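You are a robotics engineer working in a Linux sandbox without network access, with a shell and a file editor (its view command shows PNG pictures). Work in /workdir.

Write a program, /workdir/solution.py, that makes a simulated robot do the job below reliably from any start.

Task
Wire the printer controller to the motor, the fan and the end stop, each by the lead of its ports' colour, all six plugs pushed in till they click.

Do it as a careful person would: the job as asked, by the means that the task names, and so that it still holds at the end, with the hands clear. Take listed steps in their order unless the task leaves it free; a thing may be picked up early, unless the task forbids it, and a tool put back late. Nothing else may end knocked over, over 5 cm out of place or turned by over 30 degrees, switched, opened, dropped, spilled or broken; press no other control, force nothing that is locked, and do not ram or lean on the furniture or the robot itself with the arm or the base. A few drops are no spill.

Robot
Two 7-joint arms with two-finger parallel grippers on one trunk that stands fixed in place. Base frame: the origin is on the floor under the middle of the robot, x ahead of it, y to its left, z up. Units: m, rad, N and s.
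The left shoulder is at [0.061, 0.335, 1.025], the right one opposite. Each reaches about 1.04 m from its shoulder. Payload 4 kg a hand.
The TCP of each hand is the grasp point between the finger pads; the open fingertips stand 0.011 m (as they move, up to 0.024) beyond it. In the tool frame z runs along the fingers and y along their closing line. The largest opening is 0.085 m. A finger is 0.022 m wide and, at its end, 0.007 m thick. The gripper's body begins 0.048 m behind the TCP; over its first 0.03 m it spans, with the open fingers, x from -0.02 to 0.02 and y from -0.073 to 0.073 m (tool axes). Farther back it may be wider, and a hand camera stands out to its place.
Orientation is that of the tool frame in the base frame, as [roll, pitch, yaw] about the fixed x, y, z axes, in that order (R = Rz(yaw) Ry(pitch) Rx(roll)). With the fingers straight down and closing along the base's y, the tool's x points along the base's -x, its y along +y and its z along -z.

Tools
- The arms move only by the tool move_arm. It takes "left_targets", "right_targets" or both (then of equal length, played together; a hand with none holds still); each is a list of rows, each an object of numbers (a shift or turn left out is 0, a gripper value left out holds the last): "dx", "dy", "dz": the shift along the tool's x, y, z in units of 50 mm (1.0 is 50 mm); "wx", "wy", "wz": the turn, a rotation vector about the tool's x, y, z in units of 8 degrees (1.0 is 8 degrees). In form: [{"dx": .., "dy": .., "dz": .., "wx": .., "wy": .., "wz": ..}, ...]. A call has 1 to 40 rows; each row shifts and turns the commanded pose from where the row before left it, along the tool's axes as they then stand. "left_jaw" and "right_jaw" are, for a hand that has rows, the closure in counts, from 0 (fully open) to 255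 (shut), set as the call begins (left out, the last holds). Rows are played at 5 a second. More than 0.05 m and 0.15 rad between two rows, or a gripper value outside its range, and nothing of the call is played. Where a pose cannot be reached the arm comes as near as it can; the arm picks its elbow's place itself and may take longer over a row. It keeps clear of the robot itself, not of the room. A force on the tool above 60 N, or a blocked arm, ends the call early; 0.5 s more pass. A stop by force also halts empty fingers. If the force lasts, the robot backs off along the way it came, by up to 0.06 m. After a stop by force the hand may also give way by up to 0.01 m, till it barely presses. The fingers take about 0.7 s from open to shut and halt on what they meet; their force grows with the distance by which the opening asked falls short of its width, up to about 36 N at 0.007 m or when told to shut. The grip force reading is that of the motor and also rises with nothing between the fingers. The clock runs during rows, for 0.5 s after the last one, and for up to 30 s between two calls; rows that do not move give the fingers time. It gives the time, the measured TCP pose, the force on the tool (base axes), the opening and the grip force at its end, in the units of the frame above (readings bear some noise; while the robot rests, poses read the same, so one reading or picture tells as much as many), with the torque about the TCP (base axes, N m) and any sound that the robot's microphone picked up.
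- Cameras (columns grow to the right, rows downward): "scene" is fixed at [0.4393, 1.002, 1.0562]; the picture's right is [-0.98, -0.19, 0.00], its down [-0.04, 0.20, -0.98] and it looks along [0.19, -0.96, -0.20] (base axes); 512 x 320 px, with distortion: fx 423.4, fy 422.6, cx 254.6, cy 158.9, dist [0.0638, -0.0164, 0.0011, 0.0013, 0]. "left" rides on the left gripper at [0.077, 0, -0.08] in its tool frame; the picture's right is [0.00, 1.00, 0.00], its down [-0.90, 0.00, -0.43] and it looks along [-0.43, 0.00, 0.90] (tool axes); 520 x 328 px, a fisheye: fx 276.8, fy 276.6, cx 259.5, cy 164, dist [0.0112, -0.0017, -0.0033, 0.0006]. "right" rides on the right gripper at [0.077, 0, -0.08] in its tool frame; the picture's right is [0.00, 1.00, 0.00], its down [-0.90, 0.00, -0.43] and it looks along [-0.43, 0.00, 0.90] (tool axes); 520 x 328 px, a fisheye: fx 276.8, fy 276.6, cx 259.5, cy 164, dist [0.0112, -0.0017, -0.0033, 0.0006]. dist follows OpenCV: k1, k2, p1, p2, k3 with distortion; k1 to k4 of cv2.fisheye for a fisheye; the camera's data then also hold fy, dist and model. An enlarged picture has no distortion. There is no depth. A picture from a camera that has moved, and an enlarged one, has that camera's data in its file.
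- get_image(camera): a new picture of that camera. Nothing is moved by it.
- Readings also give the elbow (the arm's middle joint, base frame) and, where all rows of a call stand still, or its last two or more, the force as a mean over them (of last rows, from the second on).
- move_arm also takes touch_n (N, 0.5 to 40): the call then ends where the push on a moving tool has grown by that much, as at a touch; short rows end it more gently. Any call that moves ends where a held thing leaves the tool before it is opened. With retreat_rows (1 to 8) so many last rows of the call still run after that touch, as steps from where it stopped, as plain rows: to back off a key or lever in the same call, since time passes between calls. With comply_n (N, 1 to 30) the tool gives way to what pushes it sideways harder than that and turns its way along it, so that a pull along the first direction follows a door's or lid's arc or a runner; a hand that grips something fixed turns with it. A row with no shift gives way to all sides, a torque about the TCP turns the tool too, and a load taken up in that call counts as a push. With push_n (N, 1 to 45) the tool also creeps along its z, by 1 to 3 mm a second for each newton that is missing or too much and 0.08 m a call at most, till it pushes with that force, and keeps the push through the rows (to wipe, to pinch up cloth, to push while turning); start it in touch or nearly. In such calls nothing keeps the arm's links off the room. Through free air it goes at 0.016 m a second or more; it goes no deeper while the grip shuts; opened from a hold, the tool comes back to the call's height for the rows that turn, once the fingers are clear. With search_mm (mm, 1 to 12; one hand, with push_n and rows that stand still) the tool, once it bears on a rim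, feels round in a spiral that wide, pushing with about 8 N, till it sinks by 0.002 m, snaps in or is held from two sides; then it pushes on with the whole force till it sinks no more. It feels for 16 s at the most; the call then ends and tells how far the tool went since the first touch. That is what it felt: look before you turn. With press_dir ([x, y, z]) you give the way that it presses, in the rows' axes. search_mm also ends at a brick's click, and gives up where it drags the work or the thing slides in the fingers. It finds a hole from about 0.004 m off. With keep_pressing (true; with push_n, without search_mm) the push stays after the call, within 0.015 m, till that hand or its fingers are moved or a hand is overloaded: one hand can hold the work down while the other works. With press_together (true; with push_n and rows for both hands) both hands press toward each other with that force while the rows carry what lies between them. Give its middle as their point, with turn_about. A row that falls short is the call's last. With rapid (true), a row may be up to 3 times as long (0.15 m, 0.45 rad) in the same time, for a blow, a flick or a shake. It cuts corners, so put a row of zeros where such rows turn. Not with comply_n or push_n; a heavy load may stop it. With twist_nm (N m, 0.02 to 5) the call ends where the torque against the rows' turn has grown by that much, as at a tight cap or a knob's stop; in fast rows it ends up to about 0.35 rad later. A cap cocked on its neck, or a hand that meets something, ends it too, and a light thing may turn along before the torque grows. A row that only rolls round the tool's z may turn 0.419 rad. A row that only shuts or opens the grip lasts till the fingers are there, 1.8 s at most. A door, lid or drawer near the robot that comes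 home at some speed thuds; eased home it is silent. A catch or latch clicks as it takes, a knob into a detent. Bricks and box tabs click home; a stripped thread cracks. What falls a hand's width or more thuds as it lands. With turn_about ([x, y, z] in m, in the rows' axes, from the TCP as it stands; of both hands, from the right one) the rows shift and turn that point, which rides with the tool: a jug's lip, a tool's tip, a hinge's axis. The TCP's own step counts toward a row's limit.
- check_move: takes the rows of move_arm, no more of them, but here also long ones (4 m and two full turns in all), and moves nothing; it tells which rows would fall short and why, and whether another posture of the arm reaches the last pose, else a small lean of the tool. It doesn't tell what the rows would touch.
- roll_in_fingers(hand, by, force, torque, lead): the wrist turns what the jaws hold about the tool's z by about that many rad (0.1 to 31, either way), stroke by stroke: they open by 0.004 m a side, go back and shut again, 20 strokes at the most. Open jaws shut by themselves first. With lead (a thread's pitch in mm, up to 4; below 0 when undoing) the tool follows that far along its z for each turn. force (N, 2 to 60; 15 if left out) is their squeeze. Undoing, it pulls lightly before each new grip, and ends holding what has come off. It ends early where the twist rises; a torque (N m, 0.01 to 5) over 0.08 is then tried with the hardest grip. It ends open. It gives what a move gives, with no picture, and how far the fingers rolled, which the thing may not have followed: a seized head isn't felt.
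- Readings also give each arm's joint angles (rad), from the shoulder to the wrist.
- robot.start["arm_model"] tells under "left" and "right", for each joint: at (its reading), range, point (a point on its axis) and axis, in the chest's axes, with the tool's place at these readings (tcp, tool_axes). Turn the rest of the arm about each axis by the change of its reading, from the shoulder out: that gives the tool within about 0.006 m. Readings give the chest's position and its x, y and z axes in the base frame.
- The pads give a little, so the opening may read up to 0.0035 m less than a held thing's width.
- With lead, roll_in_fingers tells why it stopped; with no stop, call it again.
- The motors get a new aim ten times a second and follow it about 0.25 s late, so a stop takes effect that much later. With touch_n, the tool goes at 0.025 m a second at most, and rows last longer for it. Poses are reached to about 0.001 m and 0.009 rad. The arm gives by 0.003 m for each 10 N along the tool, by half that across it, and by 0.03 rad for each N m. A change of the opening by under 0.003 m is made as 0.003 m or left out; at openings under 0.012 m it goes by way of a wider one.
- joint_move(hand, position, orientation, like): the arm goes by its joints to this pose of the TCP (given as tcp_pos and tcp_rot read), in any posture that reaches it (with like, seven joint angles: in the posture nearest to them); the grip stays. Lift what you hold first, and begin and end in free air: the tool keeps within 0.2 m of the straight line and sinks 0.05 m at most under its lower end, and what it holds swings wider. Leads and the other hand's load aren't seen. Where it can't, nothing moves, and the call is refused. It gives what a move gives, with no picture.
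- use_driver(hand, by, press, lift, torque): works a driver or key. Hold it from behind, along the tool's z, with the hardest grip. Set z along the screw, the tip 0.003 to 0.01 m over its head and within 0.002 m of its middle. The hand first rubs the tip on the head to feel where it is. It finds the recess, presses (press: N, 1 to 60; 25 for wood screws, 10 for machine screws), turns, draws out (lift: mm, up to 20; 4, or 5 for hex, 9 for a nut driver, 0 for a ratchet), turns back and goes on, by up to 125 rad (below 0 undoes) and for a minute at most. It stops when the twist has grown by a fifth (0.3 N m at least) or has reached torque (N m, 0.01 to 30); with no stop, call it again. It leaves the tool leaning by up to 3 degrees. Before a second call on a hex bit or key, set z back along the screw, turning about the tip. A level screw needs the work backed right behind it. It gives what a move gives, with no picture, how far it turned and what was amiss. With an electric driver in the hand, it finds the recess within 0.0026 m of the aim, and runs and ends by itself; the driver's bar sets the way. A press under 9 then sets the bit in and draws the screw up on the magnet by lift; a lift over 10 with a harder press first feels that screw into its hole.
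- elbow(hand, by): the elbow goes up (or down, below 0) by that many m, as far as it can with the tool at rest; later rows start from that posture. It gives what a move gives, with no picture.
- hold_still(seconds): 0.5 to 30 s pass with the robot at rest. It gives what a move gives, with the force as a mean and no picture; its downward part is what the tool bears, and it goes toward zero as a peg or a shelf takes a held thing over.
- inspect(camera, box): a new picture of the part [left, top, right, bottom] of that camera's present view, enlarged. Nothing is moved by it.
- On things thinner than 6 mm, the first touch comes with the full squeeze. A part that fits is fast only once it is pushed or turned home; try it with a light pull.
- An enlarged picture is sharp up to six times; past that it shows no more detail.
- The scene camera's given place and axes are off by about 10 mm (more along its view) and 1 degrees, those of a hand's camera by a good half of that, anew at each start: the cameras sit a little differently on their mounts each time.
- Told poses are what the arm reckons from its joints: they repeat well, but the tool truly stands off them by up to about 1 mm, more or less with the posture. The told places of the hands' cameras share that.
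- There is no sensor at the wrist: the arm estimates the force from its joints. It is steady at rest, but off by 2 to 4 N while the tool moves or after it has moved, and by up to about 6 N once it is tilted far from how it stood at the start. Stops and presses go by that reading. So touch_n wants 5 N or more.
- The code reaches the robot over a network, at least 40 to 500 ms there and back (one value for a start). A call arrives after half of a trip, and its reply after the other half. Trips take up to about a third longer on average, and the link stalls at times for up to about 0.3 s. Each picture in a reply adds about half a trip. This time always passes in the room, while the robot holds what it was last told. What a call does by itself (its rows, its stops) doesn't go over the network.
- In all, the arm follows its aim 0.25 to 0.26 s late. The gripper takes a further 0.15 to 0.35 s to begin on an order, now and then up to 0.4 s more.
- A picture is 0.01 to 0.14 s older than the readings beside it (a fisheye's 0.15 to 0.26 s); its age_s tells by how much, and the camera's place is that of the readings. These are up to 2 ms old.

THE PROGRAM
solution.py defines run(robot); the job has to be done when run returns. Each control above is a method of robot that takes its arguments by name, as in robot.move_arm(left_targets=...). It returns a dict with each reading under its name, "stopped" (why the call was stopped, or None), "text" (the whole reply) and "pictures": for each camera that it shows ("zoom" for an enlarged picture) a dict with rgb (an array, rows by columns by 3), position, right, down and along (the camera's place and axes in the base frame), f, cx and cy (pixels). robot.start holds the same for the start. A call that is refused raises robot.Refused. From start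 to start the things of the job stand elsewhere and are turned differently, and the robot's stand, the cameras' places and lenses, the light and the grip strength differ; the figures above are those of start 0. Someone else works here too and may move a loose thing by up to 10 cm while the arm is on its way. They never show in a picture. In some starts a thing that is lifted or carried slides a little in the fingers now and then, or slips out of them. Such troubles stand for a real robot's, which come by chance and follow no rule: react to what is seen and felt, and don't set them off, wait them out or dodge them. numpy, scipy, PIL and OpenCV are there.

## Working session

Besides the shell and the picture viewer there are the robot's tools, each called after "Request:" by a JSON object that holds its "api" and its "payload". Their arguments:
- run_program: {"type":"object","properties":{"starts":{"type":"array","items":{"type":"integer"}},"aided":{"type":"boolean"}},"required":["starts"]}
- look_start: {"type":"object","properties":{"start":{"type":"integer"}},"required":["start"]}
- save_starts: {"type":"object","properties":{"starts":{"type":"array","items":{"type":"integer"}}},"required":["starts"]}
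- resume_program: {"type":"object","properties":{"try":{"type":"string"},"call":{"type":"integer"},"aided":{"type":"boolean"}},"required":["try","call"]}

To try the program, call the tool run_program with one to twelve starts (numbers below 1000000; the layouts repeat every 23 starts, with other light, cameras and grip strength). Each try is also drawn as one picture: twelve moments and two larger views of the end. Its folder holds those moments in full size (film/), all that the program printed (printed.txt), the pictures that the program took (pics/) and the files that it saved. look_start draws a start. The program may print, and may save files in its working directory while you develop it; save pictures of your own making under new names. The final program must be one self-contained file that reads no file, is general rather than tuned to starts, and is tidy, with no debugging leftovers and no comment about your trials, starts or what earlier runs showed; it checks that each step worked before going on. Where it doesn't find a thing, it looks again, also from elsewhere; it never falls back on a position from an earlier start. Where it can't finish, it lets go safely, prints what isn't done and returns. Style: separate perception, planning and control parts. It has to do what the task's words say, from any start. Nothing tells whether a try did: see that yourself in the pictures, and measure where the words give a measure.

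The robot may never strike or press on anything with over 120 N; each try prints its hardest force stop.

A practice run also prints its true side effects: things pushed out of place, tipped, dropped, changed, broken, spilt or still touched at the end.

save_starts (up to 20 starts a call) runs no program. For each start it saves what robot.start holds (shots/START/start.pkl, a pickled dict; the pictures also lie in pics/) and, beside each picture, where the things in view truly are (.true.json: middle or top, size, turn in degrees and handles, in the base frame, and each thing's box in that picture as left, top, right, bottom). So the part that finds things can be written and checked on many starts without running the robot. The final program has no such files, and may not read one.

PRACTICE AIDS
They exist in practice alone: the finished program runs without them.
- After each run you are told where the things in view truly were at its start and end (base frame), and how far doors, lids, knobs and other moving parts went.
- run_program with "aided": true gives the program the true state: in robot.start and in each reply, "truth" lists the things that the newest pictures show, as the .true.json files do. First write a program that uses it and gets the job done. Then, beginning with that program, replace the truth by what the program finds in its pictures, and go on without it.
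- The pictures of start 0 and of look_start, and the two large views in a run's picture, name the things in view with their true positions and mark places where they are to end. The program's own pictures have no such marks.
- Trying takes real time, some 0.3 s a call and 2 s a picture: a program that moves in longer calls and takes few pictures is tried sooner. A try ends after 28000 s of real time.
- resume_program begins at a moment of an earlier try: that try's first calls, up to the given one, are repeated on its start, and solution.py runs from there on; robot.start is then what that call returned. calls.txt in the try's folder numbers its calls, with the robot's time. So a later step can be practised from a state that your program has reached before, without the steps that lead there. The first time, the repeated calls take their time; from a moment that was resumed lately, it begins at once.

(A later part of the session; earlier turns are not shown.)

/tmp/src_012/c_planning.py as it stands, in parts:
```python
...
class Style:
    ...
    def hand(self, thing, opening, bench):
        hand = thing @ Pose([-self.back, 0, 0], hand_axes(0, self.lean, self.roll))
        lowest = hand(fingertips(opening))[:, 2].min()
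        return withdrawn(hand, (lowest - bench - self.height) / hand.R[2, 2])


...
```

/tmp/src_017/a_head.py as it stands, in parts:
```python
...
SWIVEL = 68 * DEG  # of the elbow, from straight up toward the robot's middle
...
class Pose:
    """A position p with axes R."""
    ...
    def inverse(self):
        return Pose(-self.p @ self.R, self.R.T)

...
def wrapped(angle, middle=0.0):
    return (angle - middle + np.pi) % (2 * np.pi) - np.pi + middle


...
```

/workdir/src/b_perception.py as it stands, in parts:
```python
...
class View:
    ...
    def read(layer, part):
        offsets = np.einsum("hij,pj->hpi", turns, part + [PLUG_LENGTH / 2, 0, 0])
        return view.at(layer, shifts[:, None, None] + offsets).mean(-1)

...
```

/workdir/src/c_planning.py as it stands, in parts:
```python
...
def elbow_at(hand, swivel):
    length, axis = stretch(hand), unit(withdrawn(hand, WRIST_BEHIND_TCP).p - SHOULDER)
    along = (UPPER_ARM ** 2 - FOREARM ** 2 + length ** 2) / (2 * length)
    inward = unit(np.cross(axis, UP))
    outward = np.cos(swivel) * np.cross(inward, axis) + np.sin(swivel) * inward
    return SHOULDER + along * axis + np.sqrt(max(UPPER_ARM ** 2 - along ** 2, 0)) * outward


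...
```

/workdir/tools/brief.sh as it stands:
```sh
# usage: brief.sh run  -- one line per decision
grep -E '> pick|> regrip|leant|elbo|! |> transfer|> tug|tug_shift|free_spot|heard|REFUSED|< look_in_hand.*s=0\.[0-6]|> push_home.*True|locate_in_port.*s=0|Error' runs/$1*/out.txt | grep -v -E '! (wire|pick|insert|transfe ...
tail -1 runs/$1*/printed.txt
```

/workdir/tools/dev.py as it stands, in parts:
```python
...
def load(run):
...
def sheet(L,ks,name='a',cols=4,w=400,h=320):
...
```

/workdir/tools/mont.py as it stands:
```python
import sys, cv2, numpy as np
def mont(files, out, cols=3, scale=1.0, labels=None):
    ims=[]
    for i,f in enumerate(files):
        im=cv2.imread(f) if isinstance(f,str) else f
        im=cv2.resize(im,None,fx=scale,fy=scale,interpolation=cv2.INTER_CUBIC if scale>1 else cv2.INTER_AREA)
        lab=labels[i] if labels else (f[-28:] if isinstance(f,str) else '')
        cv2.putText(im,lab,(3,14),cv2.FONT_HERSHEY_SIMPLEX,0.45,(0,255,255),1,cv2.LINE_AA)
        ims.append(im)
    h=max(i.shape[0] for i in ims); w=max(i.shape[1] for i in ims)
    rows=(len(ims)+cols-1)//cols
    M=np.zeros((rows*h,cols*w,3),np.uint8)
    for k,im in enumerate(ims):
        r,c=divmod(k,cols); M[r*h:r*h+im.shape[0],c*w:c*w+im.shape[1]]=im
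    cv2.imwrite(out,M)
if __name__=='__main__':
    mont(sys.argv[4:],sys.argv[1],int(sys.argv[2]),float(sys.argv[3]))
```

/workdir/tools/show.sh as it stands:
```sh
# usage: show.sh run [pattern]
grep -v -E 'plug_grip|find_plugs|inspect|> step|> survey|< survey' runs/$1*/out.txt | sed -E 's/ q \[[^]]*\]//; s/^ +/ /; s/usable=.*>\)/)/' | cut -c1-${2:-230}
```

```bash
cd /workdir && for s in 38 35 45 42 289 49; do echo "== $s"; grep -E '> pick|> regrip|! [a-z_]+ |> transfer|> tug|> reseat|look_in_hand Plug|inspect \[2[01]., (1[6-9]|2)' runs/020_start$s/out.txt | grep -v -E '! (pick|insert|transfer)' | grep -B5 -E '^ *! ' | sed -E 's/Plug\(/(/g; s/ +/ /g; s/Grip\(Style//; s/74[56]\.[0-9]+ ?\] \[ ?-?0\. -?0\.//g; s/(stretch [0-9.]+).*/\1/' | cut -c1-150; done
```

```text
== 38
 #166 inspect [210, 161, 298, 271]
 #169 inspect [211, 178, 299, 266]
 < look_in_hand (red <[-9.66 0. 23.67] [180. 3. 180.]> s=0.00)
 #172 inspect [211, 178, 299, 266]
 < look_in_hand (red <[-13.92 2.98 24.92] [-180. 4.8 180. ]> s=0.41)
 ! check_hold Setback('the red plug was not seen well between the fingers')
 > pick( (red <[642.81 260.93 746.5 ] [ 2.9 39. -14.4]> s=0.90) (back 16.5 lean 18 roll 0 gap 5.0 h 1) cost 0.07 stretch 0.690
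 #198 inspect [211, 182, 299, 270]
 < look_in_hand (red <[-16.72 0.14 23.58] [180. -18.7 180. ]> s=1.00)
 #209 inspect [212, 183, 300, 271]
 < look_in_hand (red <[-8.51 0.2 22.47] [-180. -19.6 -180. ]> s=0.34)
 ! check_hold Setback('the red plug was not seen well between the fingers')
 > pick( (red <[635.91 251.78 747.5 ] [ -4.3 50. -12.1]> s=0.90) (back 16.5 lean 35 roll 0 gap 5.0 h 1) cost 1.79 stretch 0.658
 > regrip( )
 ! regrip Setback('the red plug did not stay between the fingers')
== 35
 > regrip( )
 #162 inspect [216, 178, 304, 266]
 < look_in_hand (red <[-10.09 0. 23.87] [180. 3.2 180. ]> s=0.00)
 #165 inspect [216, 178, 304, 266]
 < look_in_hand (red <[-14.22 -1.83 25.82] [-180. 4.3 -180. ]> s=0.40)
 ! check_hold Setback('the red plug was not seen well between the fingers')
 > pick( (red <[674.8 293.25 746.98] [-13.8 20.8 -2.3]> s=0.91) (back 4.0 lean 12 roll 8 gap 2.5 h 0) cost 3.20 stretch 0.663
 > regrip( )
 ! regrip Setback('the red plug did not stay between the fingers')
== 45
 < look_in_hand (red <[-16.22 0.49 25.81] [-180. -12.1 -180. ]> s=1.00)
 < look_in_hand (red <[-15.81 0.77 25.57] [-180. -12.3 -180. ]> s=1.00)
 > transfer( controller/red fan/red )
 < look_in_hand (red <[-16.37 0.32 21.53] [-146.4 -12.7 179.4]> s=0.98)
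 < look_in_hand (red <[-10.04 0.05 18.4 ] [-146.9 4. -169.9]> s=0.25)
 ! check_hold Setback('the red plug was not seen well between the fingers')
== 42
 #52 inspect [218, 164, 306, 301]
 < look_in_hand (yellow <[-17. -0.43 24.87] [-179.9 -12.4 -179.9]> s=1.00)
 < look_in_hand (yellow <[-17.13 -0.52 24.98] [-179.9 -12.2 -179.9]> s=1.00)
 > transfer( controller/yellow end stop/yellow )
 < look_in_hand (yellow <[-21.58 -0.08 21.12] [-147. -3.2 -174.1]> s=0.13)
 ! check_hold Setback('the yellow plug was not seen well between the fingers')
--
 < look_in_hand (red <[-16.47 -0.49 24.94] [180. -11.8 180. ]> s=1.00)
 < look_in_hand (red <[-16.85 -0.15 24.93] [180. -12.3 180. ]> s=1.00)
 > pick( (red <[769.26 337.63  89.8]> s=0.92) (back 16.5 lean 12 roll 0 gap 5.0 h 1) cost 0.00 stretch 0.715
 < look_in_hand (red <[-15.15 -0.62 25.42] [-180. -11.9 -180. ]> s=0.93)
 < look_in_hand (red <[-16.43 -0.45 22.47] [-179.9 14.7 -179.8]> s=0.70)
 ! check_hold Setback('the red plug slid too far in the fingers')
 > pick( (red <[737.13 288.98  70.2]> s=1.00) (back 16.5 lean 12 roll 0 gap 5.0 h 1) cost 0.00 stretch 0.661
 < look_in_hand (red <[-16.46 -0.52 25.61] [180. -11.7 180. ]> s=1.00)
 < look_in_hand (red <[-16.35 -0.49 25.46] [-180. -12.3 -180. ]> s=1.00)
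 > pick( (yellow <[762.07 240.15 746.68] [ -6.4 13.9 -170.8]> s=0.71) (back 16.5 lean 6 roll 0 gap 5.0 h 1) cost 0.07 stretch 0.694
 ! lower_onto Setback('the fingers came down on something')
== 289
 > pick( (yellow <[877.47 229.84  97.6]> s=0.99) (back 16.5 lean 0 roll -20 gap 2.5 h 0) cost 4.31 stretch 0.719
 > regrip( )
 ! regrip Setback('the yellow plug did not stay between the fingers')
 > pick( (yellow <[771.74 211.87  68.9]> s=0.96) (back 16.5 lean 12 roll 0 gap 5.0 h 1) cost 0.00 stretch 0.711
 < look_in_hand (yellow <[-15.84 -0.34 25.54] [180. -12. 180.]> s=1.00)
 < look_in_hand (yellow <[-15.79 -0.17 24.95] [180. -9.8 180. ]> s=1.00)
 > transfer( controller/yellow end stop/yellow )
 < look_in_hand (yellow <[-15.93 -0.99 19.1 ] [-141.9 -17.9 175.6]> s=0.53)
 ! check_hold Setback('the yellow plug slipped in the fingers')
--
 < look_in_hand (blue <[-16.74 -0.22 25.2 ] [179.8 -12.2 179.8]> s=1.00)
 > pick( (blue <[412.01 217.21  111.1]> s=0.99) (back 16.5 lean 12 roll 0 gap 5.0 h 1) cost 0.00 stretch 0.431
 < look_in_hand (blue <[-16.08 -0.11 25.84] [-180. -11.8 -180. ]> s=1.00)
 < look_in_hand (blue <[-16.23 -0.17 25.98] [180. -11.9 180. ]> s=1.00)
 > pick( (red <[674.22 223.89  112.9]> s=0.92) (back -2.0 lean 18 roll 0 gap 2.5 h 1) cost 3.87 stretch 0.684
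 ! lower_onto Setback('the fingers came down on something')
 > pick( (red <[674.26 224.13  112.8]> s=0.92) (back 14.0 lean 18 roll 0 gap 2.5 h 1) cost 3.59 stretch 0.694
 ! lower_onto Setback('the fingers came down on something')
 > pick( (red <[674.14 224.16  112.8]> s=0.92) (back 14.0 lean 12 roll 0 gap 2.5 h 4) cost 4.78 stretch 0.674
 ! lower_onto Setback('the fingers came down on something')
== 49
 #113 inspect [219, 177, 307, 265]
 < look_in_hand (red <[-16.85 0.1 25.1 ] [180. -12. 180.]> s=1.00)
 #116 inspect [219, 177, 307, 265]
 < look_in_hand (red <[-16.53 0.04 25.1 ] [180. -12.5 180. ]> s=1.00)
 > pick( (blue <[606.33 301.19  69.3]> s=0.88) (back 22.0 lean 0 roll 0 gap 2.5 h 1) cost 1.14 stretch 0.543
 ! lower_onto Setback('the fingers came down on something')
 > pick( (blue <[606.06 301.12  69.]> s=0.87) (back 22.0 lean -10 roll 0 gap 2.5 h 1) cost 2.52 stretch 0.561
 ! lower_onto Setback('the fingers came down on something')
```

```bash
cd /workdir && for s in 45 42 289; do echo "== $s"; n=$(grep -n -m1 -E '! check_hold' runs/020_start$s/out.txt | cut -d: -f1); sed -n "$((n-36)),$((n+1))p" runs/020_start$s/out.txt | sed -E 's/ q \[[^]]*\]( e \[[^]]*\])?//; s/ +/ /g; s/stopped in row ([0-9]+)[^:]*:(.{40}).*/STOP \1 \2/; s/, .press_dir.: \[[^]]*\]//' | grep -v -E '^ > (take|draw|look|press|check)' | cut -c1-190; done
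```

```text
== 45
 < undone [controller/yellow, fan/red]
 > transfer( controller/red fan/red )
 #163 t355 move 12 {'left_jaw': 180} <[587.9 270.8 821.7] [-145.5 10.2 -83.6]> F [-3.3, 1.2, -0.7] o 23.9
 #164 t357 move 8 {'touch_n': 10} <[598.6 273.3 806.9] [-145.3 9.7 -83. ]> F [-3.0, -0.9, 0.8] o 23.9
 #165 t359 move 7 {'touch_n': 10} <[606. 276.4 796.4] [-145.3 9.7 -83. ]> F [-3.6, 1.0, 1.2] o 23.9
 #166 t360 move 5 {'touch_n': 10} <[609.6 278.6 790. ] [-145.6 10.1 -83.6]> F [-2.1, 0.8, 0.7] o 23.9
 #167 t363 move 6 {'left_jaw': 255} <[609.3 278.5 789.8] [-145.6 10.1 -83.5]> F [-4.1, 1.1, 0.6] o 16.8
 #168 t367 move 20 {'touch_n': 40} <[609.7 252.7 789.9] [-145.6 10.1 -83.6]> F [-4.5, 2.3, -0.8] o 16.8 heard: pop
 #169 t368 move 3 {'touch_n': 40} <[608.9 252.4 789.6] [-145.5 10.1 -83.6]> F [-3.5, 1.8, -2.3] o 16.8
 > insert( fan/red )
 #170 t379 move 11 {'touch_n': 10} <[749.7 224.6 788.8] [-145.5 10.1 -83.6]> F [-2.4, -0.1, 0.9] o 16.8
 #171 inspect [228, 167, 316, 268]
 < look_in_hand Plug(red <[-16.37 0.32 21.53] [-146.4 -12.7 179.4]> s=0.98)
 > push_home( fan/red feel=False)
 #172 t381 move 5 {'touch_n': 12} <[750.6 253.5 790.3] [-145.5 10.2 -83.1]> F [-4.7, -1.0, -1.0] o 16.8
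 #173 t383 move 4 {'touch_n': 8} <[750.5 258.2 789.9] [-146. 9.9 -83.7]> F [-2.3, 0.0, 0.7] o 16.8
 #174 t384 move 4 {'touch_n': 8} <[749.7 264.3 790.1] [-145.6 10.3 -83.7]> F [-0.5, -1.0, -1.3] o 16.8
 #175 t385 move 4 {'touch_n': 8} <[750.6 268.7 789.8] [-145.3 9.9 -83.2]> F [-3.0, -0.2, -0.3] o 16.8
 #176 t390 move 20 {'touch_n': 21} <[749.8 272.6 789.6] [-146.1 8.8 -84.9]> F [-2.9, -16.6, -2.1] o 13.2
 #177 t392 move 8 {'push_n': 29} <[749.2 273.1 789.7] [-146.3 7.8 -86.2]> F [-1.0, -28.2, -0.8] o 13.2
 #178 t395 move 8 {'push_n': 42} <[748.5 277.5 791.1] [-147.1 5.5 -88.4]> F [-2.9, -1.7, 0.6] o 12.7 stops so far: 1 STOP 8  the arm was blocked; the commanded pose
 < press_on False
 < push_home False
 #179 t400 move 20 {'touch_n': 40} <[748.2 252.9 789.9] [-147.1 5.6 -88.4]> F [-1.6, 0.7, 1.4] o 12.7 stops so far: 1
 #180 t401 move 4 {'touch_n': 40} <[747.8 251.5 791.3] [-147.1 5.6 -88.4]> F [-2.3, 1.2, -0.2] o 12.7 stops so far: 1
 #181 t403 move 8 {'touch_n': 12} <[750.4 224.5 790.2] [-145.6 9.8 -83.5]> F [-2.2, 0.4, -0.9] o 12.7 stops so far: 1
 #182 inspect [230, 167, 318, 268]
 < look_in_hand Plug(red <[-10.04 0.05 18.4 ] [-146.9 4. -169.9]> s=0.25)
 ! check_hold Setback('the red plug was not seen well between the fingers')
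 ! insert Setback('the red plug was not seen well between the fingers')
== 42
 #58 inspect [220, 186, 308, 274]
 < look_in_hand Plug(yellow <[-17.13 -0.52 24.98] [-179.9 -12.2 -179.9]> s=1.00)
 > push_home( controller/yellow feel=False)
 #59 t130 move 5 {'touch_n': 12} <[670.2 300.8 794.8] [-179.9 12.4 -89.6]> F [-0.6, -0.1, 0.2] o 15.6
 #60 t132 move 5 {'touch_n': 8} <[669.9 306.9 794.4] [-179.9 12.4 -89.6]> F [0.1, 0.0, -0.5] o 15.6
 #61 t133 move 4 {'touch_n': 8} <[670.8 312.7 795.2] [-179.9 12.4 -89.6]> F [-0.7, 0.0, -1.1] o 15.6
 #62 t134 move 4 {'touch_n': 8} <[670.7 316.5 794.1] [-180. 12.4 -90.1]> F [-0.2, -0.1, -1.4] o 15.6
 #63 t139 move 21 {'touch_n': 21} <[670.6 327.3 795.2] [179.9 11.2 -90.1]> F [-2.4, -14.1, -1.2] o 15.6 heard: snap
 #64 t141 move 8 {'push_n': 29} <[670.6 327.8 795.6] [179.8 10. -90.5]> F [-4.3, -28.7, -1.2] o 15.6
 < press_on True
 < push_home True
 > let_go( )
 #65 t144 move 6 {'left_jaw': 178} <[670.7 327.9 795.7] [179.9 9.8 -90.4]> F [-1.4, 0.0, -1.6] o 25.2
 #66 t146 move 6 <[670.2 344. 834.6] [-180. 12.3 -89.6]> F [-1.4, 1.0, -0.4] o 25.2
 > undone( )
 < undone [controller/blue, controller/red, motor/blue, fan/red, end stop/yellow]
 > transfer( controller/yellow end stop/yellow )
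 #67 t149 move 12 {'left_jaw': 173} <[639.8 320.7 820. ] [-145.8 9.7 -83. ]> F [-1.1, 1.4, 0.3] o 28.6
 #68 t151 move 8 {'touch_n': 10} <[650.1 324.3 805.6] [-145.2 10. -82.9]> F [-1.7, -0.2, -0.3] o 28.6
 #69 t153 move 7 {'touch_n': 10} <[656.7 326.9 794.8] [-145.2 10. -82.9]> F [-1.2, -0.1, -1.4] o 28.6
 #70 t154 move 5 {'touch_n': 10} <[661.2 329.4 787.2] [-145.2 10. -82.9]> F [-1.2, 0.3, -1.4] o 28.6
 #71 t157 move 6 {'left_jaw': 255} <[662. 329.2 787.8] [-145.6 10.2 -83.1]> F [1.8, 1.0, 0.1] o 18.7
 #72 t161 move 20 {'touch_n': 40} <[662. 303.6 787.5] [-145.7 10. -83.2]> F [-0.9, 2.8, -1.1] o 18.7 heard: pop
 #73 t163 move 3 {'touch_n': 40} <[661.9 303.8 787.4] [-145.7 10. -83.2]> F [-0.8, 2.8, -1.2] o 18.7
 > insert( end stop/yellow )
 #74 t174 move 12 {'touch_n': 10} <[826.5 273.7 788.8] [-145.5 10.4 -83.2]> F [0.0, 1.3, -1.0] o 15.6
 #75 inspect [221, 184, 309, 287]
 < look_in_hand Plug(yellow <[-21.58 -0.08 21.12] [-147. -3.2 -174.1]> s=0.13)
 ! check_hold Setback('the yellow plug was not seen well between the fingers')
 ! insert Setback('the yellow plug was not seen well between the fingers')
== 289
 #86 t185 move 6 <[669.8 244.6 833.3] [-179.9 11.5 -89.6]> F [-0.1, 1.9, 0.4] o 25.2
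 > undone( )
 < undone [controller/blue, controller/red, motor/blue, fan/red, end stop/yellow]
 > transfer( controller/yellow end stop/yellow )
 #87 t188 move 12 {'left_jaw': 173} <[639.3 220.2 819.8] [-145.4 9.8 -82.7]> F [0.3, -1.3, -1.3] o 28.6
 #88 t190 move 9 {'touch_n': 10} <[648.8 223.1 804.8] [-145.3 10.3 -82.7]> F [-0.7, -0.3, -0.3] o 28.6
 #89 t192 move 7 {'touch_n': 10} <[657.3 226.9 793.6] [-145.4 9.8 -82.7]> F [-1.3, -0.3, -0.9] o 28.6
 #90 t194 move 5 {'touch_n': 10} <[661.5 228.4 787.3] [-145.4 9.8 -83.2]> F [-0.6, 0.3, -1.1] o 28.6
 #91 t196 move 6 {'left_jaw': 255} <[661.4 228.2 787.2] [-145.5 9.8 -83.2]> F [-1.3, -1.1, -0.3] o 18.7
 #92 t200 move 20 {'touch_n': 40} <[661.6 202.8 787.5] [-145.4 9.8 -83.2]> F [0.1, -0.2, -1.5] o 18.7 heard: pop
 #93 t202 move 3 {'touch_n': 40} <[661.6 201.7 787.2] [-145.4 9.8 -83.2]> F [0.2, -0.1, -1.8] o 18.7
 > insert( end stop/yellow )
 #94 t213 move 12 {'touch_n': 10} <[826.8 173.2 786. ] [-145.4 9.8 -83.2]> F [-1.0, 1.4, -0.4] o 18.4
 #95 inspect [229, 188, 317, 289]
 < look_in_hand Plug(yellow <[-15.93 -0.99 19.1 ] [-141.9 -17.9 175.6]> s=0.53)
 > push_home( end stop/yellow feel=False)
 #96 t216 move 5 {'touch_n': 12} <[825.7 201.5 781.8] [-141.7 17. -81.9]> F [-0.2, -1.0, -1.4] o 18.4
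 #97 t218 move 4 {'touch_n': 8} <[826.2 207.5 782.5] [-141.4 16.6 -82.3]> F [0.6, -0.6, -1.9] o 18.4
 #98 t219 move 4 {'touch_n': 8} <[825.9 212.3 782.4] [-141.4 16.6 -81.8]> F [0.5, -2.1, 0.1] o 18.4
 #99 t220 move 4 {'touch_n': 8} <[825.7 216.4 781.7] [-141.3 17. -81.8]> F [0.3, -0.9, -2.0] o 18.4
 #100 t225 move 21 {'touch_n': 21} <[824.7 225. 782. ] [-141.6 16. -83.1]> F [2.0, -12.9, -3.4] o 10.9
 #101 t228 move 8 {'push_n': 29} <[824.2 225.3 782.3] [-141.7 15.4 -84.4]> F [-1.2, -28.7, -3.5] o 10.9
 #102 t230 move 8 {'push_n': 42} <[823.7 226.1 782.2] [-141.8 14.5 -85.7]> F [0.6, -4.1, -3.0] o 11.2 stops so far: 1 STOP 8  the arm was blocked; the commanded pose
 < press_on False
 < push_home False
 #103 t235 move 20 {'touch_n': 40} <[823.4 200.8 781.1] [-141.8 14.7 -85.6]> F [0.6, 0.0, -0.9] o 11.2 stops so far: 1
 #104 t236 move 3 {'touch_n': 40} <[824.3 199.7 782.2] [-141.8 14.7 -85.6]> F [0.2, 0.4, -2.2] o 11.2 stops so far: 1
 #105 t238 move 8 {'touch_n': 12} <[826.1 172.5 782.8] [-141.3 16.7 -82.1]> F [-1.2, 1.4, -3.3] o 11.2 stops so far: 1
 ! check_hold Setback('the yellow plug slipped in the fingers')
 ! insert Setback('the yellow plug slipped in the fingers')
```

```bash
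cd /workdir && cat > tools/transfers.py <<'EOF'
import re,sys,glob,numpy as np
for fn in sorted(glob.glob('/workdir/runs/0*/out.txt')):
    L=open(fn).read().split('\n')
    for i,l in enumerate(L):
        m=re.search(r'> transfer\( controller/(\w+).* (fan|end stop)/',l)
        if not m: continue
        ops=[];hold=[];first=None;end=''
        for k in L[i+1:]:
            if re.match(r'^(> |= |! transfer)',k) : break
            o=re.search(r"#\d+ .*?move \d+ (\{.*\})? ?<\[(.*?)\] \[(.*?)\]> F (\[.*?\]) o ([\d.]+)",k)
            if o and first is None and "255" in (o[1] or ''): first=o[2]
            if o and first and (not ops or abs(ops[-1]-float(o[5]))>0.25): ops.append(float(o[5]))
            h=re.search(r'< look_in_hand Plug\(\w+ (.*)\)',k)
            if h: hold.append(re.sub(r' +',' ',h[1]))
            if '! ' in k: end='FAIL'
        print(fn.split('/')[-2],m[1][:3],first,ops[:4],hold[:1],end)
EOF
python3 tools/transfers.py
```

```text
011_start1 yel 662.2 327.3 788.2 [18.7] [] FAIL
011_start9 red 610.1 227.1 788.9 [16.7] [] FAIL
012_start1 yel 662.  327.  787.9 [18.7, 29.3, 84.7, 25.9] ['<[-16.18 -0.27 19.94] [-146. -12.4 179.4]> s=0.71'] FAIL
012_start9 red 610.1 227.7 788.4 [16.7, 27.3, 85.1, 22.9] ['<[-16.69 0.13 21.77] [-146.3 -12. 179.8]> s=0.84'] FAIL
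012_start9 yel 660.9 227.4 788.6 [18.7, 28.4, 84.7, 22.9] ['<[-16.99 -0.06 21.47] [-146.2 -11.7 -179.7]> s=0.95'] FAIL
014_start1 yel 661.9 326.9 787.9 [18.7, 18.0, 17.5, 28.1] ['<[-16.85 0.14 18.85] [-163.2 -11.4 180. ]> s=0.62'] FAIL
014_start9 red 611.  227.5 787.9 [16.7, 27.3, 85.1, 27.9] ['<[-17.39 -0.5 20.24] [-146.9 -12.2 -180. ]> s=0.85'] FAIL
015_start1 yel 661.7 326.7 788.2 [18.7, 29.3, 85.2, 28.1] ['<[-15.6 -0.12 19.59] [-146.5 -10.6 -179.8]> s=0.76'] 
015_start9 yel 660.4 227.9 789.2 [18.7, 28.4, 85.1, 22.9] ['<[-16.88 0.63 20.86] [-146.7 -11.7 -179.8]> s=0.96'] 
015_start9 red 610.2 227.9 788.9 [16.7, 27.3, 85.1, 28.4] ['<[-17.4 0.66 20.93] [-146.7 -12.3 179.8]> s=0.74'] 
016_start13 yel 660.4 227.1 788.  [18.9, 29.2, 85.3, 24.8] ['<[-17.03 0.4 21.64] [-147.6 -12.2 179.9]> s=0.88'] FAIL
016_start13 red 610.7 227.1 787.8 [16.7, 26.7, 85.3, 28.9] ['<[-16.5 -0.06 20.62] [-146.9 -12. 179.7]> s=0.80'] 
016_start17 yel 660.6 328.7 787.3 [18.7, 28.5, 84.8, 22.7] ['<[-15.75 0.06 20.41] [-146.9 -11. -179.8]> s=1.00'] 
016_start5 yel 660.9 227.3 788.3 [18.8, 29.3, 85.3, 22.8] ['<[-17.37 -0.65 20.75] [-146.9 -12.3 -179.9]> s=0.82'] FAIL
016_start5 red 611.1 227.8 787.6 [16.8, 27.2, 85.3, 23.7] ['<[-16.28 -0.45 19.46] [-146.4 -11.8 -179.9]> s=0.76'] FAIL
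017_start100 yel 660.6 277.2 787.6 [18.7, 18.4, 28.8, 84.8] ['<[-13.6 0.42 18.19] [-146.1 -14.6 178.3]> s=0.89'] 
017_start100 red 610.1 277.5 788.1 [16.8, 27.1, 85.2, 28.3] ['<[-15.79 0.26 20.86] [-144.7 -17.2 176.3]> s=0.78'] 
017_start125 yel 660.2 327.6 788.7 [18.9, 29.1, 85.1, 28.8] ['<[-16.39 0.21 21.09] [-146.5 -11.2 -179.5]> s=0.91'] 
017_start26 yel 660.1 328.4 788.3 [18.7, 28.8, 85.2, 28.3] ['<[-17. 0.31 20.27] [-152.9 -11.6 -179.7]> s=0.72'] FAIL
018_start39 yel 661.  228.6 788.1 [18.8, 29.3, 84.8, 23.2] ['<[-16.23 -0.67 20.16] [-147.4 -12.2 -180. ]> s=0.85'] 
018_start39 red 610.8 227.3 788.  [16.8, 27.2, 84.8, 28.4] ['<[-17. -0.5 19.87] [-146.4 -11.5 -179.9]> s=0.75'] 
018_start41 yel 660.6 227.5 788.1 [18.8, 29.3, 85.1, 22.8] ['<[-17.24 -0.25 20.78] [-145.6 -12.8 179.7]> s=0.99'] FAIL
018_start41 red 610.8 227.6 788.6 [16.7, 27.2, 85.1, 28.3] ['<[-16.38 -0.14 19.72] [-146.1 -11.9 -179.6]> s=0.98'] FAIL
018_start42 yel 661.3 328.8 788.5 [18.7, 29.2, 85.3, 18.0] ['<[-17.89 -0.87 20.05] [-146.6 -11.8 -179.9]> s=1.00'] 
018_start44 yel 660.3 227.6 788.3 [18.7, 28.5, 85.3, 17.5] ['<[-17.12 -0.04 21. ] [-146.7 -12.4 179.9]> s=0.99'] 
018_start44 red 610.3 227.8 788.9 [16.8, 27.2, 85.3, 28.8] ['<[-16.52 -0.32 20.89] [-147.4 -12.3 -179.9]> s=0.98'] 
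018_start45 yel 659.6 278.  789.4 [18.8, 29.3, 85.3, 22.8] ['<[-16.86 0.2 21.25] [-147.2 -12.2 -179.9]> s=0.99'] FAIL
018_start45 red 610.2 278.  789.3 [16.8, 27.2, 85.3, 28.8] ['<[-16.7 0.1 19.56] [-146.3 -12.6 179.9]> s=0.93'] FAIL
018_start49 yel 660.5 328.2 788.6 [18.7, 28.4, 85.3, 28.8] ['<[-16.18 -0.07 20.98] [-146.5 -11.4 179.9]> s=0.89'] FAIL
020_start258 yel 659.6 228.4 789.  [18.7, 28.9, 85.0, 84.6] ['<[-17.97 0.17 21.79] [-145.6 -12.2 179.8]> s=0.76'] 
020_start258 red 609.6 228.3 788.6 [16.8, 26.9, 27.3, 85.0] ['<[-17.38 0.05 20.8 ] [-144.7 -14.5 178.2]> s=0.86'] 
020_start289 yel 661.4 228.2 787.2 [18.7, 18.4, 10.9, 11.2] ['<[-15.93 -0.99 19.1 ] [-141.9 -17.9 175.6]> s=0.53'] FAIL
020_start289 yel 661.6 228.8 787.  [18.7, 28.6, 27.9, 85.3] ['<[-15.83 -0.53 20.2 ] [-146.5 -13.8 179.3]> s=0.84'] FAIL
020_start289 red 611.7 228.2 787.1 [16.7, 16.3, 25.8, 84.7] ['<[-15.25 -0.76 19.16] [-146.3 -13.6 179.4]> s=0.77'] 
020_start316 yel 660.6 329.1 788.7 [18.8, 29.3, 85.3, 28.4] ['<[-17.32 0.25 20.84] [-145.2 -14.7 178.3]> s=0.81'] FAIL
020_start41 yel 660.5 227.6 788.8 [18.8, 29.3, 85.1, 23.6] ['<[-17.79 0.09 20.59] [-146.5 -12.8 180. ]> s=0.99'] 
020_start41 red 610.3 228.5 788.9 [16.7, 26.8, 27.2, 85.1] ['<[-17.15 0.16 20.78] [-146.4 -13. 179.4]> s=1.00'] 
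020_start42 yel 662.  329.2 787.8 [18.7, 15.6, 15.3, 24.8] ['<[-21.58 -0.08 21.12] [-147. -3.2 -174.1]> s=0.13'] FAIL
020_start42 yel 661.8 328.9 787.4 [18.7, 18.4, 28.6, 28.9] ['<[-16.95 -0.58 18.94] [-154.6 -12.2 180. ]> s=0.84'] FAIL
020_start45 yel 660.4 278.3 789.2 [18.8, 29.3, 28.8, 84.8] ['<[-16.99 0.52 20.77] [-146.3 -13.3 179.4]> s=0.99'] FAIL
020_start45 red 609.3 278.5 789.8 [16.8, 13.2, 12.7, 22.8] ['<[-16.37 0.32 21.53] [-146.4 -12.7 179.4]> s=0.98'] FAIL
020_start45 red 609.6 277.7 789.2 [16.8, 27.2, 85.3, 17.6] ['<[-17.17 0.13 20.92] [-146.2 -13. 179.6]> s=0.92'] 
020_start49 yel 660.6 328.3 788.5 [18.7, 28.1, 28.4, 85.3] ['<[-16.86 0.23 21.09] [-145.7 -12.7 179.6]> s=0.84'] FAIL
```

```bash
cd /workdir && cat > tools/slides.py <<'EOF'
import re,sys,glob,numpy as np
# holds seen at the pick and again before the push
for fn in sorted(sum([glob.glob(f'/workdir/runs/{r}*/out.txt') for r in sys.argv[1:]],[])):
    L=open(fn).read().split('\n'); prev=None; out=[]; F=[]
    for l in L:
        if re.search(r'> (close_on|take_hold|push_home|transfer)',l): prev=None
        o=re.search(r"F (\[.*?\]) o",l)
        if o: F.append(np.linalg.norm(eval(o[1])))
        h=re.search(r'< look_in_hand Plug\((\w+) <(.*)> s=([\d.]+)',l)
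        if h:
            v=np.array([float(x) for x in re.findall(r'-?\d+\.?\d*',h[2])])
            if prev is not None and float(h[3])>0.3:
                d=v-prev; d[3:]=(d[3:]+180)%360-180
                big=np.hypot(d[0],d[2])>1.5 or abs(d[4])>2.5
                out.append(f"[{h[1][0]} {d[0]:.1f} {d[2]:.1f} p{d[4]:.0f} F{max(F):.0f}]" if big else '.')
            prev=v if float(h[3])>0.3 else None; F=[0]
    print(fn.split('/')[-2],' '.join(out))
EOF
python3 tools/slides.py 015 016 017 018 020
```

```text
015_start1 . . . . [y 1.3 -1.4 p-0 F2]
015_start9 [y 2.9 -3.6 p-0 F3] . . . . .
016_start0 [b -0.3 -0.6 p11 F3] . . . . .
016_start13 [y 0.2 -1.0 p4 F3] . . . . .
016_start17 . . . .
016_start5 . . . . . . .
017_start100 . . [b 3.0 -3.1 p8 F2] [b -1.2 0.2 p3 F2] .
017_start125 . . . . . .
017_start149 . . . . . .
017_start173 . . . . .
017_start198 . . . . . .
017_start26 . . . . . .
017_start52 . . .
017_start76 . . . . . .
018_start25 . . . . . .
018_start27 . . . . . .
018_start29 . . . . . .
018_start35 [b -0.1 -0.4 p4 F2] . . . [y 3.2 -4.1 p-3 F3] .
018_start38 . . . . . .
018_start39 . [r -0.4 -0.4 p7 F1] . [b -0.4 0.2 p3 F2] . .
018_start41 . . . . [r 0.7 -4.8 p35 F2] . .
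018_start42 [y -0.0 -0.6 p4 F2] . . . . .
018_start43 . . . . .
018_start44 . . . . . .
018_start45 . . . . . .
018_start49 . . . . . .
020_start230 . . [r -0.8 -1.5 p12 F4] . . [y 0.2 0.1 p-3 F4]
020_start25 . . . . . .
020_start258 . . . . . .
020_start27 . . . . .
020_start289 . . . . . .
020_start316 . . . . .
020_start35 . . . [r -0.2 -0.8 p4 F2] .
020_start38 . [y 0.0 -1.1 p4 F2] . . .
020_start41 . . . . . .
020_start42 . . . . . [r -1.3 -3.0 p27 F3] .
020_start45 . . . . . . .
020_start49 . . . . . .
```

```bash
cd /workdir && for s in 38 35; do echo "== $s"; n=$(grep -n -m1 -E '! check_hold' runs/020_start$s/out.txt | cut -d: -f1); sed -n "$((n-50)),$((n+1))p" runs/020_start$s/out.txt | sed -E 's/ q \[[^]]*\]( e \[[^]]*\])?//; s/ +/ /g; s/stopped in row ([0-9]+)[^:]*:(.{40}).*/STOP \1 \2/; s/, .press_dir.: \[[^]]*\]//' | grep -v -E '^ > (take|draw|look|press|check|lower_onto|close_on)' | cut -c1-180; done; python3 - <<'EOF'
exec(open('/workdir/tools/dev.py').read())
L=load('020_start38'); ks=[k for k in L if 144<k<212]; print(ks); sheet(L,ks[-16:],cols=4,w=330,h=260)
EOF
```

```text
== 38
 > regrip( )
 > bring_down( to_stay=False)
 = free_spot() -> <[657.81 291.92 744.75] [ 0. 0. -0.1]> 0.3s
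 #151 t381 move 14 {'touch_n': 10} <[665.2 292.3 809.7] [-179.8 -9.8 -179.8]> F [0.0, 1.6, 0.9] o 12.9
 #152 get_image 
 = free_spot() -> <[687.79 281.86 744.75] [ 0. 0. -0.1]> 0.7s
 #153 t386 move 10 {'touch_n': 10} <[694.5 282.4 784.4] [179.7 -9.7 179.8]> F [0.2, 1.3, -0.7] o 12.9
 > lower_load( )
 #154 t388 move 9 {'touch_n': 7} <[694.8 282.6 766.6] [179.6 -9.7 179.8]> F [0.5, 1.0, 0.8] o 12.9
 < bring_down <[687.79 281.86 744.75] [ 0. 0. -0.1]>
 #155 t391 move 6 {'left_jaw': 198} <[694.9 282.6 766.2] [179.7 -9.7 179.8]> F [0.7, 2.4, 1.4] o 18.7
 #156 inspect [208, 111, 296, 262]
 = locate_released() -> Plug(red <[683.78 285.07 745.35] [ -0.1 -0.1 -12. ]> s=0.74) 0.2s
 #157 t396 move 21 {'touch_n': 7} <[662.6 282.8 766. ] [-179.9 11.7 179.9]> F [0.2, 0.7, -0.4] o 19.0
 #158 t399 move 6 {'left_jaw': 255} <[662.8 282.6 766.1] [-179.9 12.1 179.8]> F [2.8, 1.8, -0.2] o 13.6
 #159 inspect [211, 179, 299, 267]
 < look_in_hand Plug(red <[-10.17 0. 24.01] [-180. 2.9 -180. ]> s=0.00)
 > lift( )
 #160 t403 move 5 {'touch_n': 9} <[642.2 282.2 809.2] [-179.9 12.1 179.7]> F [0.2, 1.2, -2.3] o 13.6
 > holds_well( controller/red )
 < holds_well False
 > regrip( )
 > bring_down( to_stay=False)
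 = free_spot() -> <[667.81 291.9 744.75] [ 0. 0. -0.1]> 0.4s
 #161 t407 move 5 {'touch_n': 10} <[646.8 292.7 810.7] [-179.9 12.1 179.8]> F [0.5, 1.0, -2.0] o 13.3
 #162 get_image 
 = free_spot() -> <[667.77 271.9 744.75] [ 0. 0. -0.1]> 0.9s
 #163 t412 move 9 {'touch_n': 10} <[646.4 272.1 786.2] [-179.9 12.1 -179.8]> F [-0.3, 0.7, -1.5] o 13.3
 > lower_load( )
 #164 t414 move 9 {'touch_n': 7} <[646.1 272.2 767.6] [-179.9 12.1 -179.8]> F [2.1, 2.1, 0.3] o 13.3
 < bring_down <[667.77 271.9 744.75] [ 0. 0. -0.1]>
 #165 t417 move 6 {'left_jaw': 198} <[646.1 272.2 767.7] [-179.9 12.1 -179.8]> F [0.6, 1.4, 0.4] o 18.7
 #166 inspect [210, 161, 298, 271]
 = locate_released() -> Plug(red <[645.35 271.34 744.93] [ 0.1 0.2 -26.8]> s=0.47) 0.5s
 #167 t422 move 15 {'touch_n': 7} <[625. 272. 765.8] [179.9 11.9 179.7]> F [0.3, 0.3, 1.3] o 19.7
 #168 t425 move 6 {'left_jaw': 255} <[625. 272.4 765.9] [180. 12. 179.7]> F [1.6, 0.9, 2.2] o 13.9
 #169 inspect [211, 178, 299, 266]
 < look_in_hand Plug(red <[-9.66 0. 23.67] [180. 3. 180.]> s=0.00)
 > lift( )
 #170 t429 move 5 {'touch_n': 9} <[604.6 272.3 807.9] [180. 12. 179.7]> F [1.0, 0.7, -1.8] o 13.6
 > insert( controller/red )
 #171 t436 move 8 {'touch_n': 10} <[672.1 278.6 794.3] [180. 12. 179.8]> F [-0.2, 1.4, -0.7] o 13.3
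 #172 inspect [211, 178, 299, 266]
 < look_in_hand Plug(red <[-13.92 2.98 24.92] [-180. 4.8 180. ]> s=0.41)
 ! check_hold Setback('the red plug was not seen well between the fingers')
 ! insert Setback('the red plug was not seen well between the fingers')
== 35
 #145 t356 move 11 {'left_jaw': 0} <[703.2 345.9 878.4] [179.9 -4.9 179.7]> F [1.8, -2.2, 0.4] o 85.1
 #146 inspect [181, 42, 330, 183]
 = find_plugs() -> [Plug(red <[677.9 355.22 746. ] [ 0. 0. 50.]> s=0.98)] 0.1s
 = locate_loose() -> Plug(red <[680.04 355.91 746. ] [ 0. -0. 48.2]> s=0.92) 0.2s
 < look_closely Plug(red <[680.04 355.91 746. ] [ 0. -0. 48.2]> s=0.92)
 = plug_grip() -> Grip(Style(back 14.0 lean -20 roll 0 gap 5.0 h 1) cost 2.08 stretch 0.695 <[676. 351.39 767.81] [ 180. -20. -131.8]>) 1.5s
 > pick( Plug(red <[680.04 355.91 746. ] [ 0. -0. 48.2]> s=0.92) Grip(Style(back 14.0 lean -20 roll 0 gap 5.0 h 1) cost 2.08 stretch 0.695 <[676. 351.39 767.81] [ 180. -20. -131.8]
 #147 t363 move 14 {'left_jaw': 186} <[684.7 362. 805. ] [ 179.9 -20.2 -131.6]> F [0.0, 0.4, -0.5] o 22.4
 #148 t366 move 10 {'touch_n': 8} <[680.3 356.1 784.8] [ 179.9 -20.2 -131.6]> F [0.7, 0.0, 2.5] o 22.4
 #149 t368 move 5 {'touch_n': 8} <[678.9 354. 779.6] [-180. -19.7 -131.6]> F [1.1, 0.3, 0.8] o 22.4
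 #150 t370 move 7 {'touch_n': 6} <[676.3 351.8 767.9] [ 180. -19.7 -132.1]> F [0.9, 0.4, 1.3] o 22.4
 #151 t372 move 6 {'left_jaw': 255} <[676. 352.1 767.1] [ 180. -20. -132.1]> F [1.3, -0.9, 1.7] o 12.9
 #152 inspect [216, 180, 304, 268]
 < look_in_hand Plug(red <[-12.53 1.21 17.89] [180. 20. 180.]> s=0.80)
 > lift( )
 #153 t376 move 5 {'touch_n': 9} <[677. 352.9 809.6] [-180. -19.9 -132.1]> F [1.7, -2.3, 1.3] o 12.9
 > holds_well( controller/red )
 < holds_well False
 > regrip( )
 > bring_down( to_stay=False)
 = free_spot() -> <[677.15 303.77 746. ] [ 0. 0. 19.8]> 0.3s
 #154 t382 move 9 {'touch_n': 10} <[672.1 301. 811.5] [-179.7 -19.7 -160.2]> F [-1.0, -0.9, 2.2] o 12.9
 #155 get_image 
 = free_spot() -> <[707.03 273.65 746. ] [ 0. 0. -0.2]> 0.9s
 #156 t387 move 10 {'touch_n': 10} <[699. 272.6 786.3] [-179.7 -13.3 179.5]> F [-0.7, -1.0, 0.8] o 12.9
 > lower_load( )
 #157 t390 move 9 {'touch_n': 7} <[699.4 272.6 768.7] [-179.7 -13.3 179.4]> F [2.2, -0.1, 3.6] o 12.9
 < bring_down <[707.03 273.65 746. ] [ 0. 0. -0.2]>
 #158 t392 move 6 {'left_jaw': 198} <[699.3 272.5 767.8] [-179.7 -13.3 179.4]> F [0.0, -0.7, 1.1] o 18.8
 #159 inspect [219, 157, 307, 283]
 = locate_released() -> Plug(red <[695.95 271.91 746.18] [ -0.2 1.3 -18.8]> s=0.95) 0.5s
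 #160 t398 move 17 {'touch_n': 7} <[675.2 273.9 767.5] [-179.7 11.8 179.9]> F [1.6, -0.6, 2.2] o 19.1
 #161 t400 move 6 {'left_jaw': 255} <[675.2 274.3 767.3] [-179.8 11.8 179.8]> F [1.3, -0.7, 0.8] o 13.2
 #162 inspect [216, 178, 304, 266]
 < look_in_hand Plug(red <[-10.09 0. 23.87] [180. 3.2 180. ]> s=0.00)
 > lift( )
 #163 t404 move 5 {'touch_n': 9} <[654.3 274. 810. ] [-179.8 11.8 179.8]> F [0.1, -1.7, -0.7] o 13.2
 > holds_well( controller/red )
 < holds_well True
 > insert( controller/red )
 #164 t409 move 6 {'touch_n': 10} <[671.6 281. 796.2] [179.9 12.1 179.7]> F [0.4, -1.5, 0.9] o 13.2
 #165 inspect [216, 178, 304, 266]
 < look_in_hand Plug(red <[-14.22 -1.83 25.82] [-180. 4.3 -180. ]> s=0.40)
 ! check_hold Setback('the red plug was not seen well between the fingers')
 ! insert Setback('the red plug was not seen well between the fingers')
[149, 152, 156, 159, 162, 166, 169, 172, 174, 180, 182, 184, 186, 188, 190, 198, 209, 211]
```

View /workdir/view/a.png

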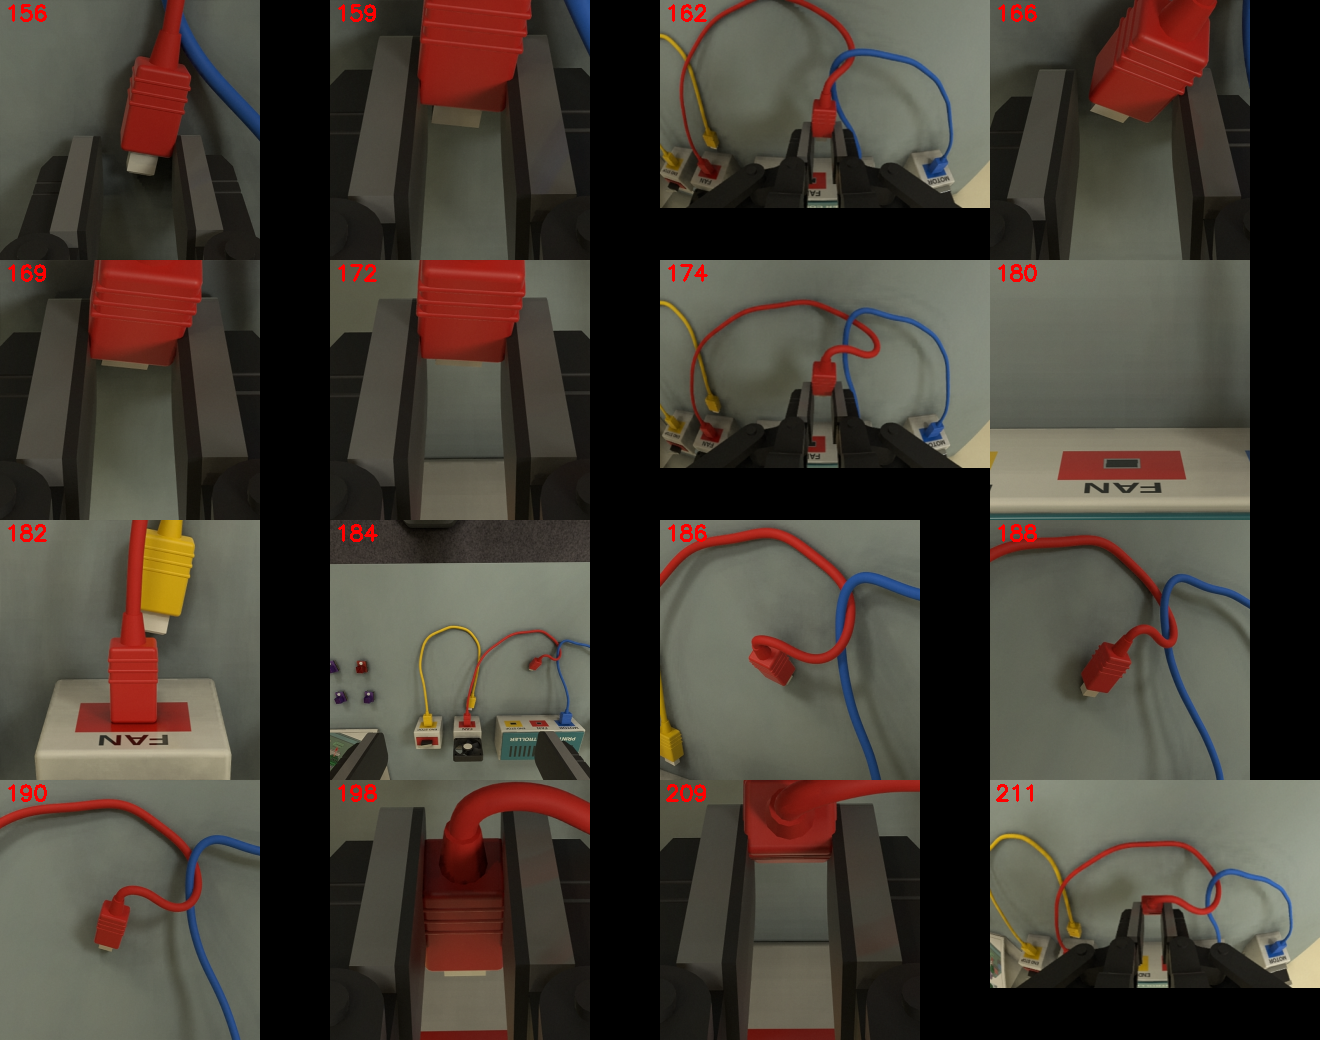

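```bash
cd /workdir && python3 - <<'EOF'
exec(open('/workdir/tools/dev.py').read())
import re
s=pickle.load(open(glob.glob('shots/*/start.pkl')[0],'rb'))
print([j['range'] for j in s['arm_model']['left']['joints']] if 'joints' in s['arm_model']['left'] else s['arm_model']['left'])
def twist(hand):
    e=hand.inverse()(elbow_at(hand,SWIVEL)); return np.arctan2(e[1],e[0])
for fn in sorted(glob.glob('runs/020*/out.txt')):
    Q=[];D=[]
    for l in open(fn):
        k=re.search(r"#(\d+) .*?move \d+ (\{.*\})? ?<\[(.*?)\] \[(.*?)\]> F .* q (\[.*?\])",l)
        if k and int(k[1])>12:
            h=Pose(np.array(k[3].split(),float)/1000,Rotation.from_euler('xyz',np.array(k[4].split(),float),degrees=True).as_matrix())
            q=eval(k[5]); Q.append(q); D.append([wrapped(q[6]-twist(h)),wrapped(q[6]+twist(h))])
    Q=np.array(Q); D=np.array(D); m=np.angle(np.exp(1j*D).mean(0))
    print(fn.split('/')[1],'q5',Q[:,4].min(),Q[:,4].max(),'q6',Q[:,5].min(),Q[:,5].max(),'q7',Q[:,6].min(),np.median(Q[:,6]),Q[:,6].max(),'off',m,np.abs(wrapped(D-m)).max(0), np.abs(wrapped(D-m)).mean(0))
EOF
```

```text
{'at': [-0.06004, 0.31276, 0.54227, 1.31004, -0.15987, 1.56085, -2.55953], 'range': [[-3.05433, 3.05433], [-2.19911, 2.19911], [-3.05433, 3.05433], [0.03491, 2.53073], [-3.05433, 3.05433], [-2.04204, 2.04204], [-3.05433, 3.05433]], 'point': [[0.06, 0.33, -0.1284], [0.0597, 0.3354, 0.0], [0.1239, 0.3456, 0.2002], [0.192, 0.3442, 0.3993], [0.3695, 0.4536, 0.3964], [0.4581, 0.5116, 0.3954], [0.4583, 0.5115, 0.2279]], 'axis': [[0.0, 0.0, -1.0], [-0.06, 0.9982, 0.0], [0.3071, 0.0185, 0.9515], [-0.5416, 0.8255, 0.1588], [0.8353, 0.5498, -0.0094], [-0.5498, 0.8353, -0.0003], [0.0006, 0.0, -1.0]], 'slides': [False, False, False, False, False, False, False], 'tcp': [0.4584, 0.5115, 0.0859], 'tool_axes':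 [[-1.0, 0.0, -0.0006], [0.0, 1.0, 0.0], [0.0006, 0.0, -1.0]]}
020_start230 q5 0.9 2.3 q6 -2.0 -0.5 q7 -0.3 0.5 1.7 off [0.92 0.01] [2.47 0.16] [0.59 0.03]
020_start25 q5 1.0 2.3 q6 -1.8 -0.6 q7 -0.5 0.5 1.7 off [1.   0.01] [2.38 0.12] [0.66 0.04]
020_start258 q5 1.3 2.5 q6 -2.0 -0.6 q7 -2.7 -1.2 0.3 off [-2.33  0.02] [3.08 0.23] [0.64 0.05]
020_start27 q5 1.0 2.3 q6 -1.8 -0.5 q7 -0.4 0.5 1.8 off [0.81 0.02] [2.63 0.17] [0.92 0.03]
020_start289 q5 1.3 2.5 q6 -2.0 -0.7 q7 -2.3 -1.2 1.6 off [-2.54  0.03] [2.1  0.25] [0.61 0.05]
020_start316 q5 1.1 2.4 q6 -2.0 -0.8 q7 -3.1 -1.2 0.2 off [-1.55  0.03] [2.18 0.37] [1.04 0.04]
020_start35 q5 1.0 2.3 q6 -1.9 -0.5 q7 -0.5 0.5 1.8 off [0.85 0.02] [2.63 0.2 ] [0.61 0.03]
020_start38 q5 0.9 2.4 q6 -1.9 -0.5 q7 -0.5 0.5 1.9 off [1.04 0.01] [2.85 0.2 ] [0.77 0.04]
020_start41 q5 1.3 2.4 q6 -2.0 -0.7 q7 -2.2 -1.2 -0.3 off [-2.53  0.02] [1.9  0.23] [0.51 0.04]
020_start42 q5 1.2 2.4 q6 -2.0 -0.7 q7 -3.1 -1.1 0.0 off [-2.15  0.03] [2.39 0.3 ] [0.7  0.04]
020_start45 q5 1.3 2.5 q6 -1.9 -0.8 q7 -1.9 -1.1 -0.2 off [-2.15  0.04] [1.76 0.25] [0.54 0.05]
020_start49 q5 1.3 2.4 q6 -1.9 -0.7 q7 -1.9 -1.0 -0.1 off [-1.94  0.01] [1.93 0.4 ] [0.67 0.05]
```

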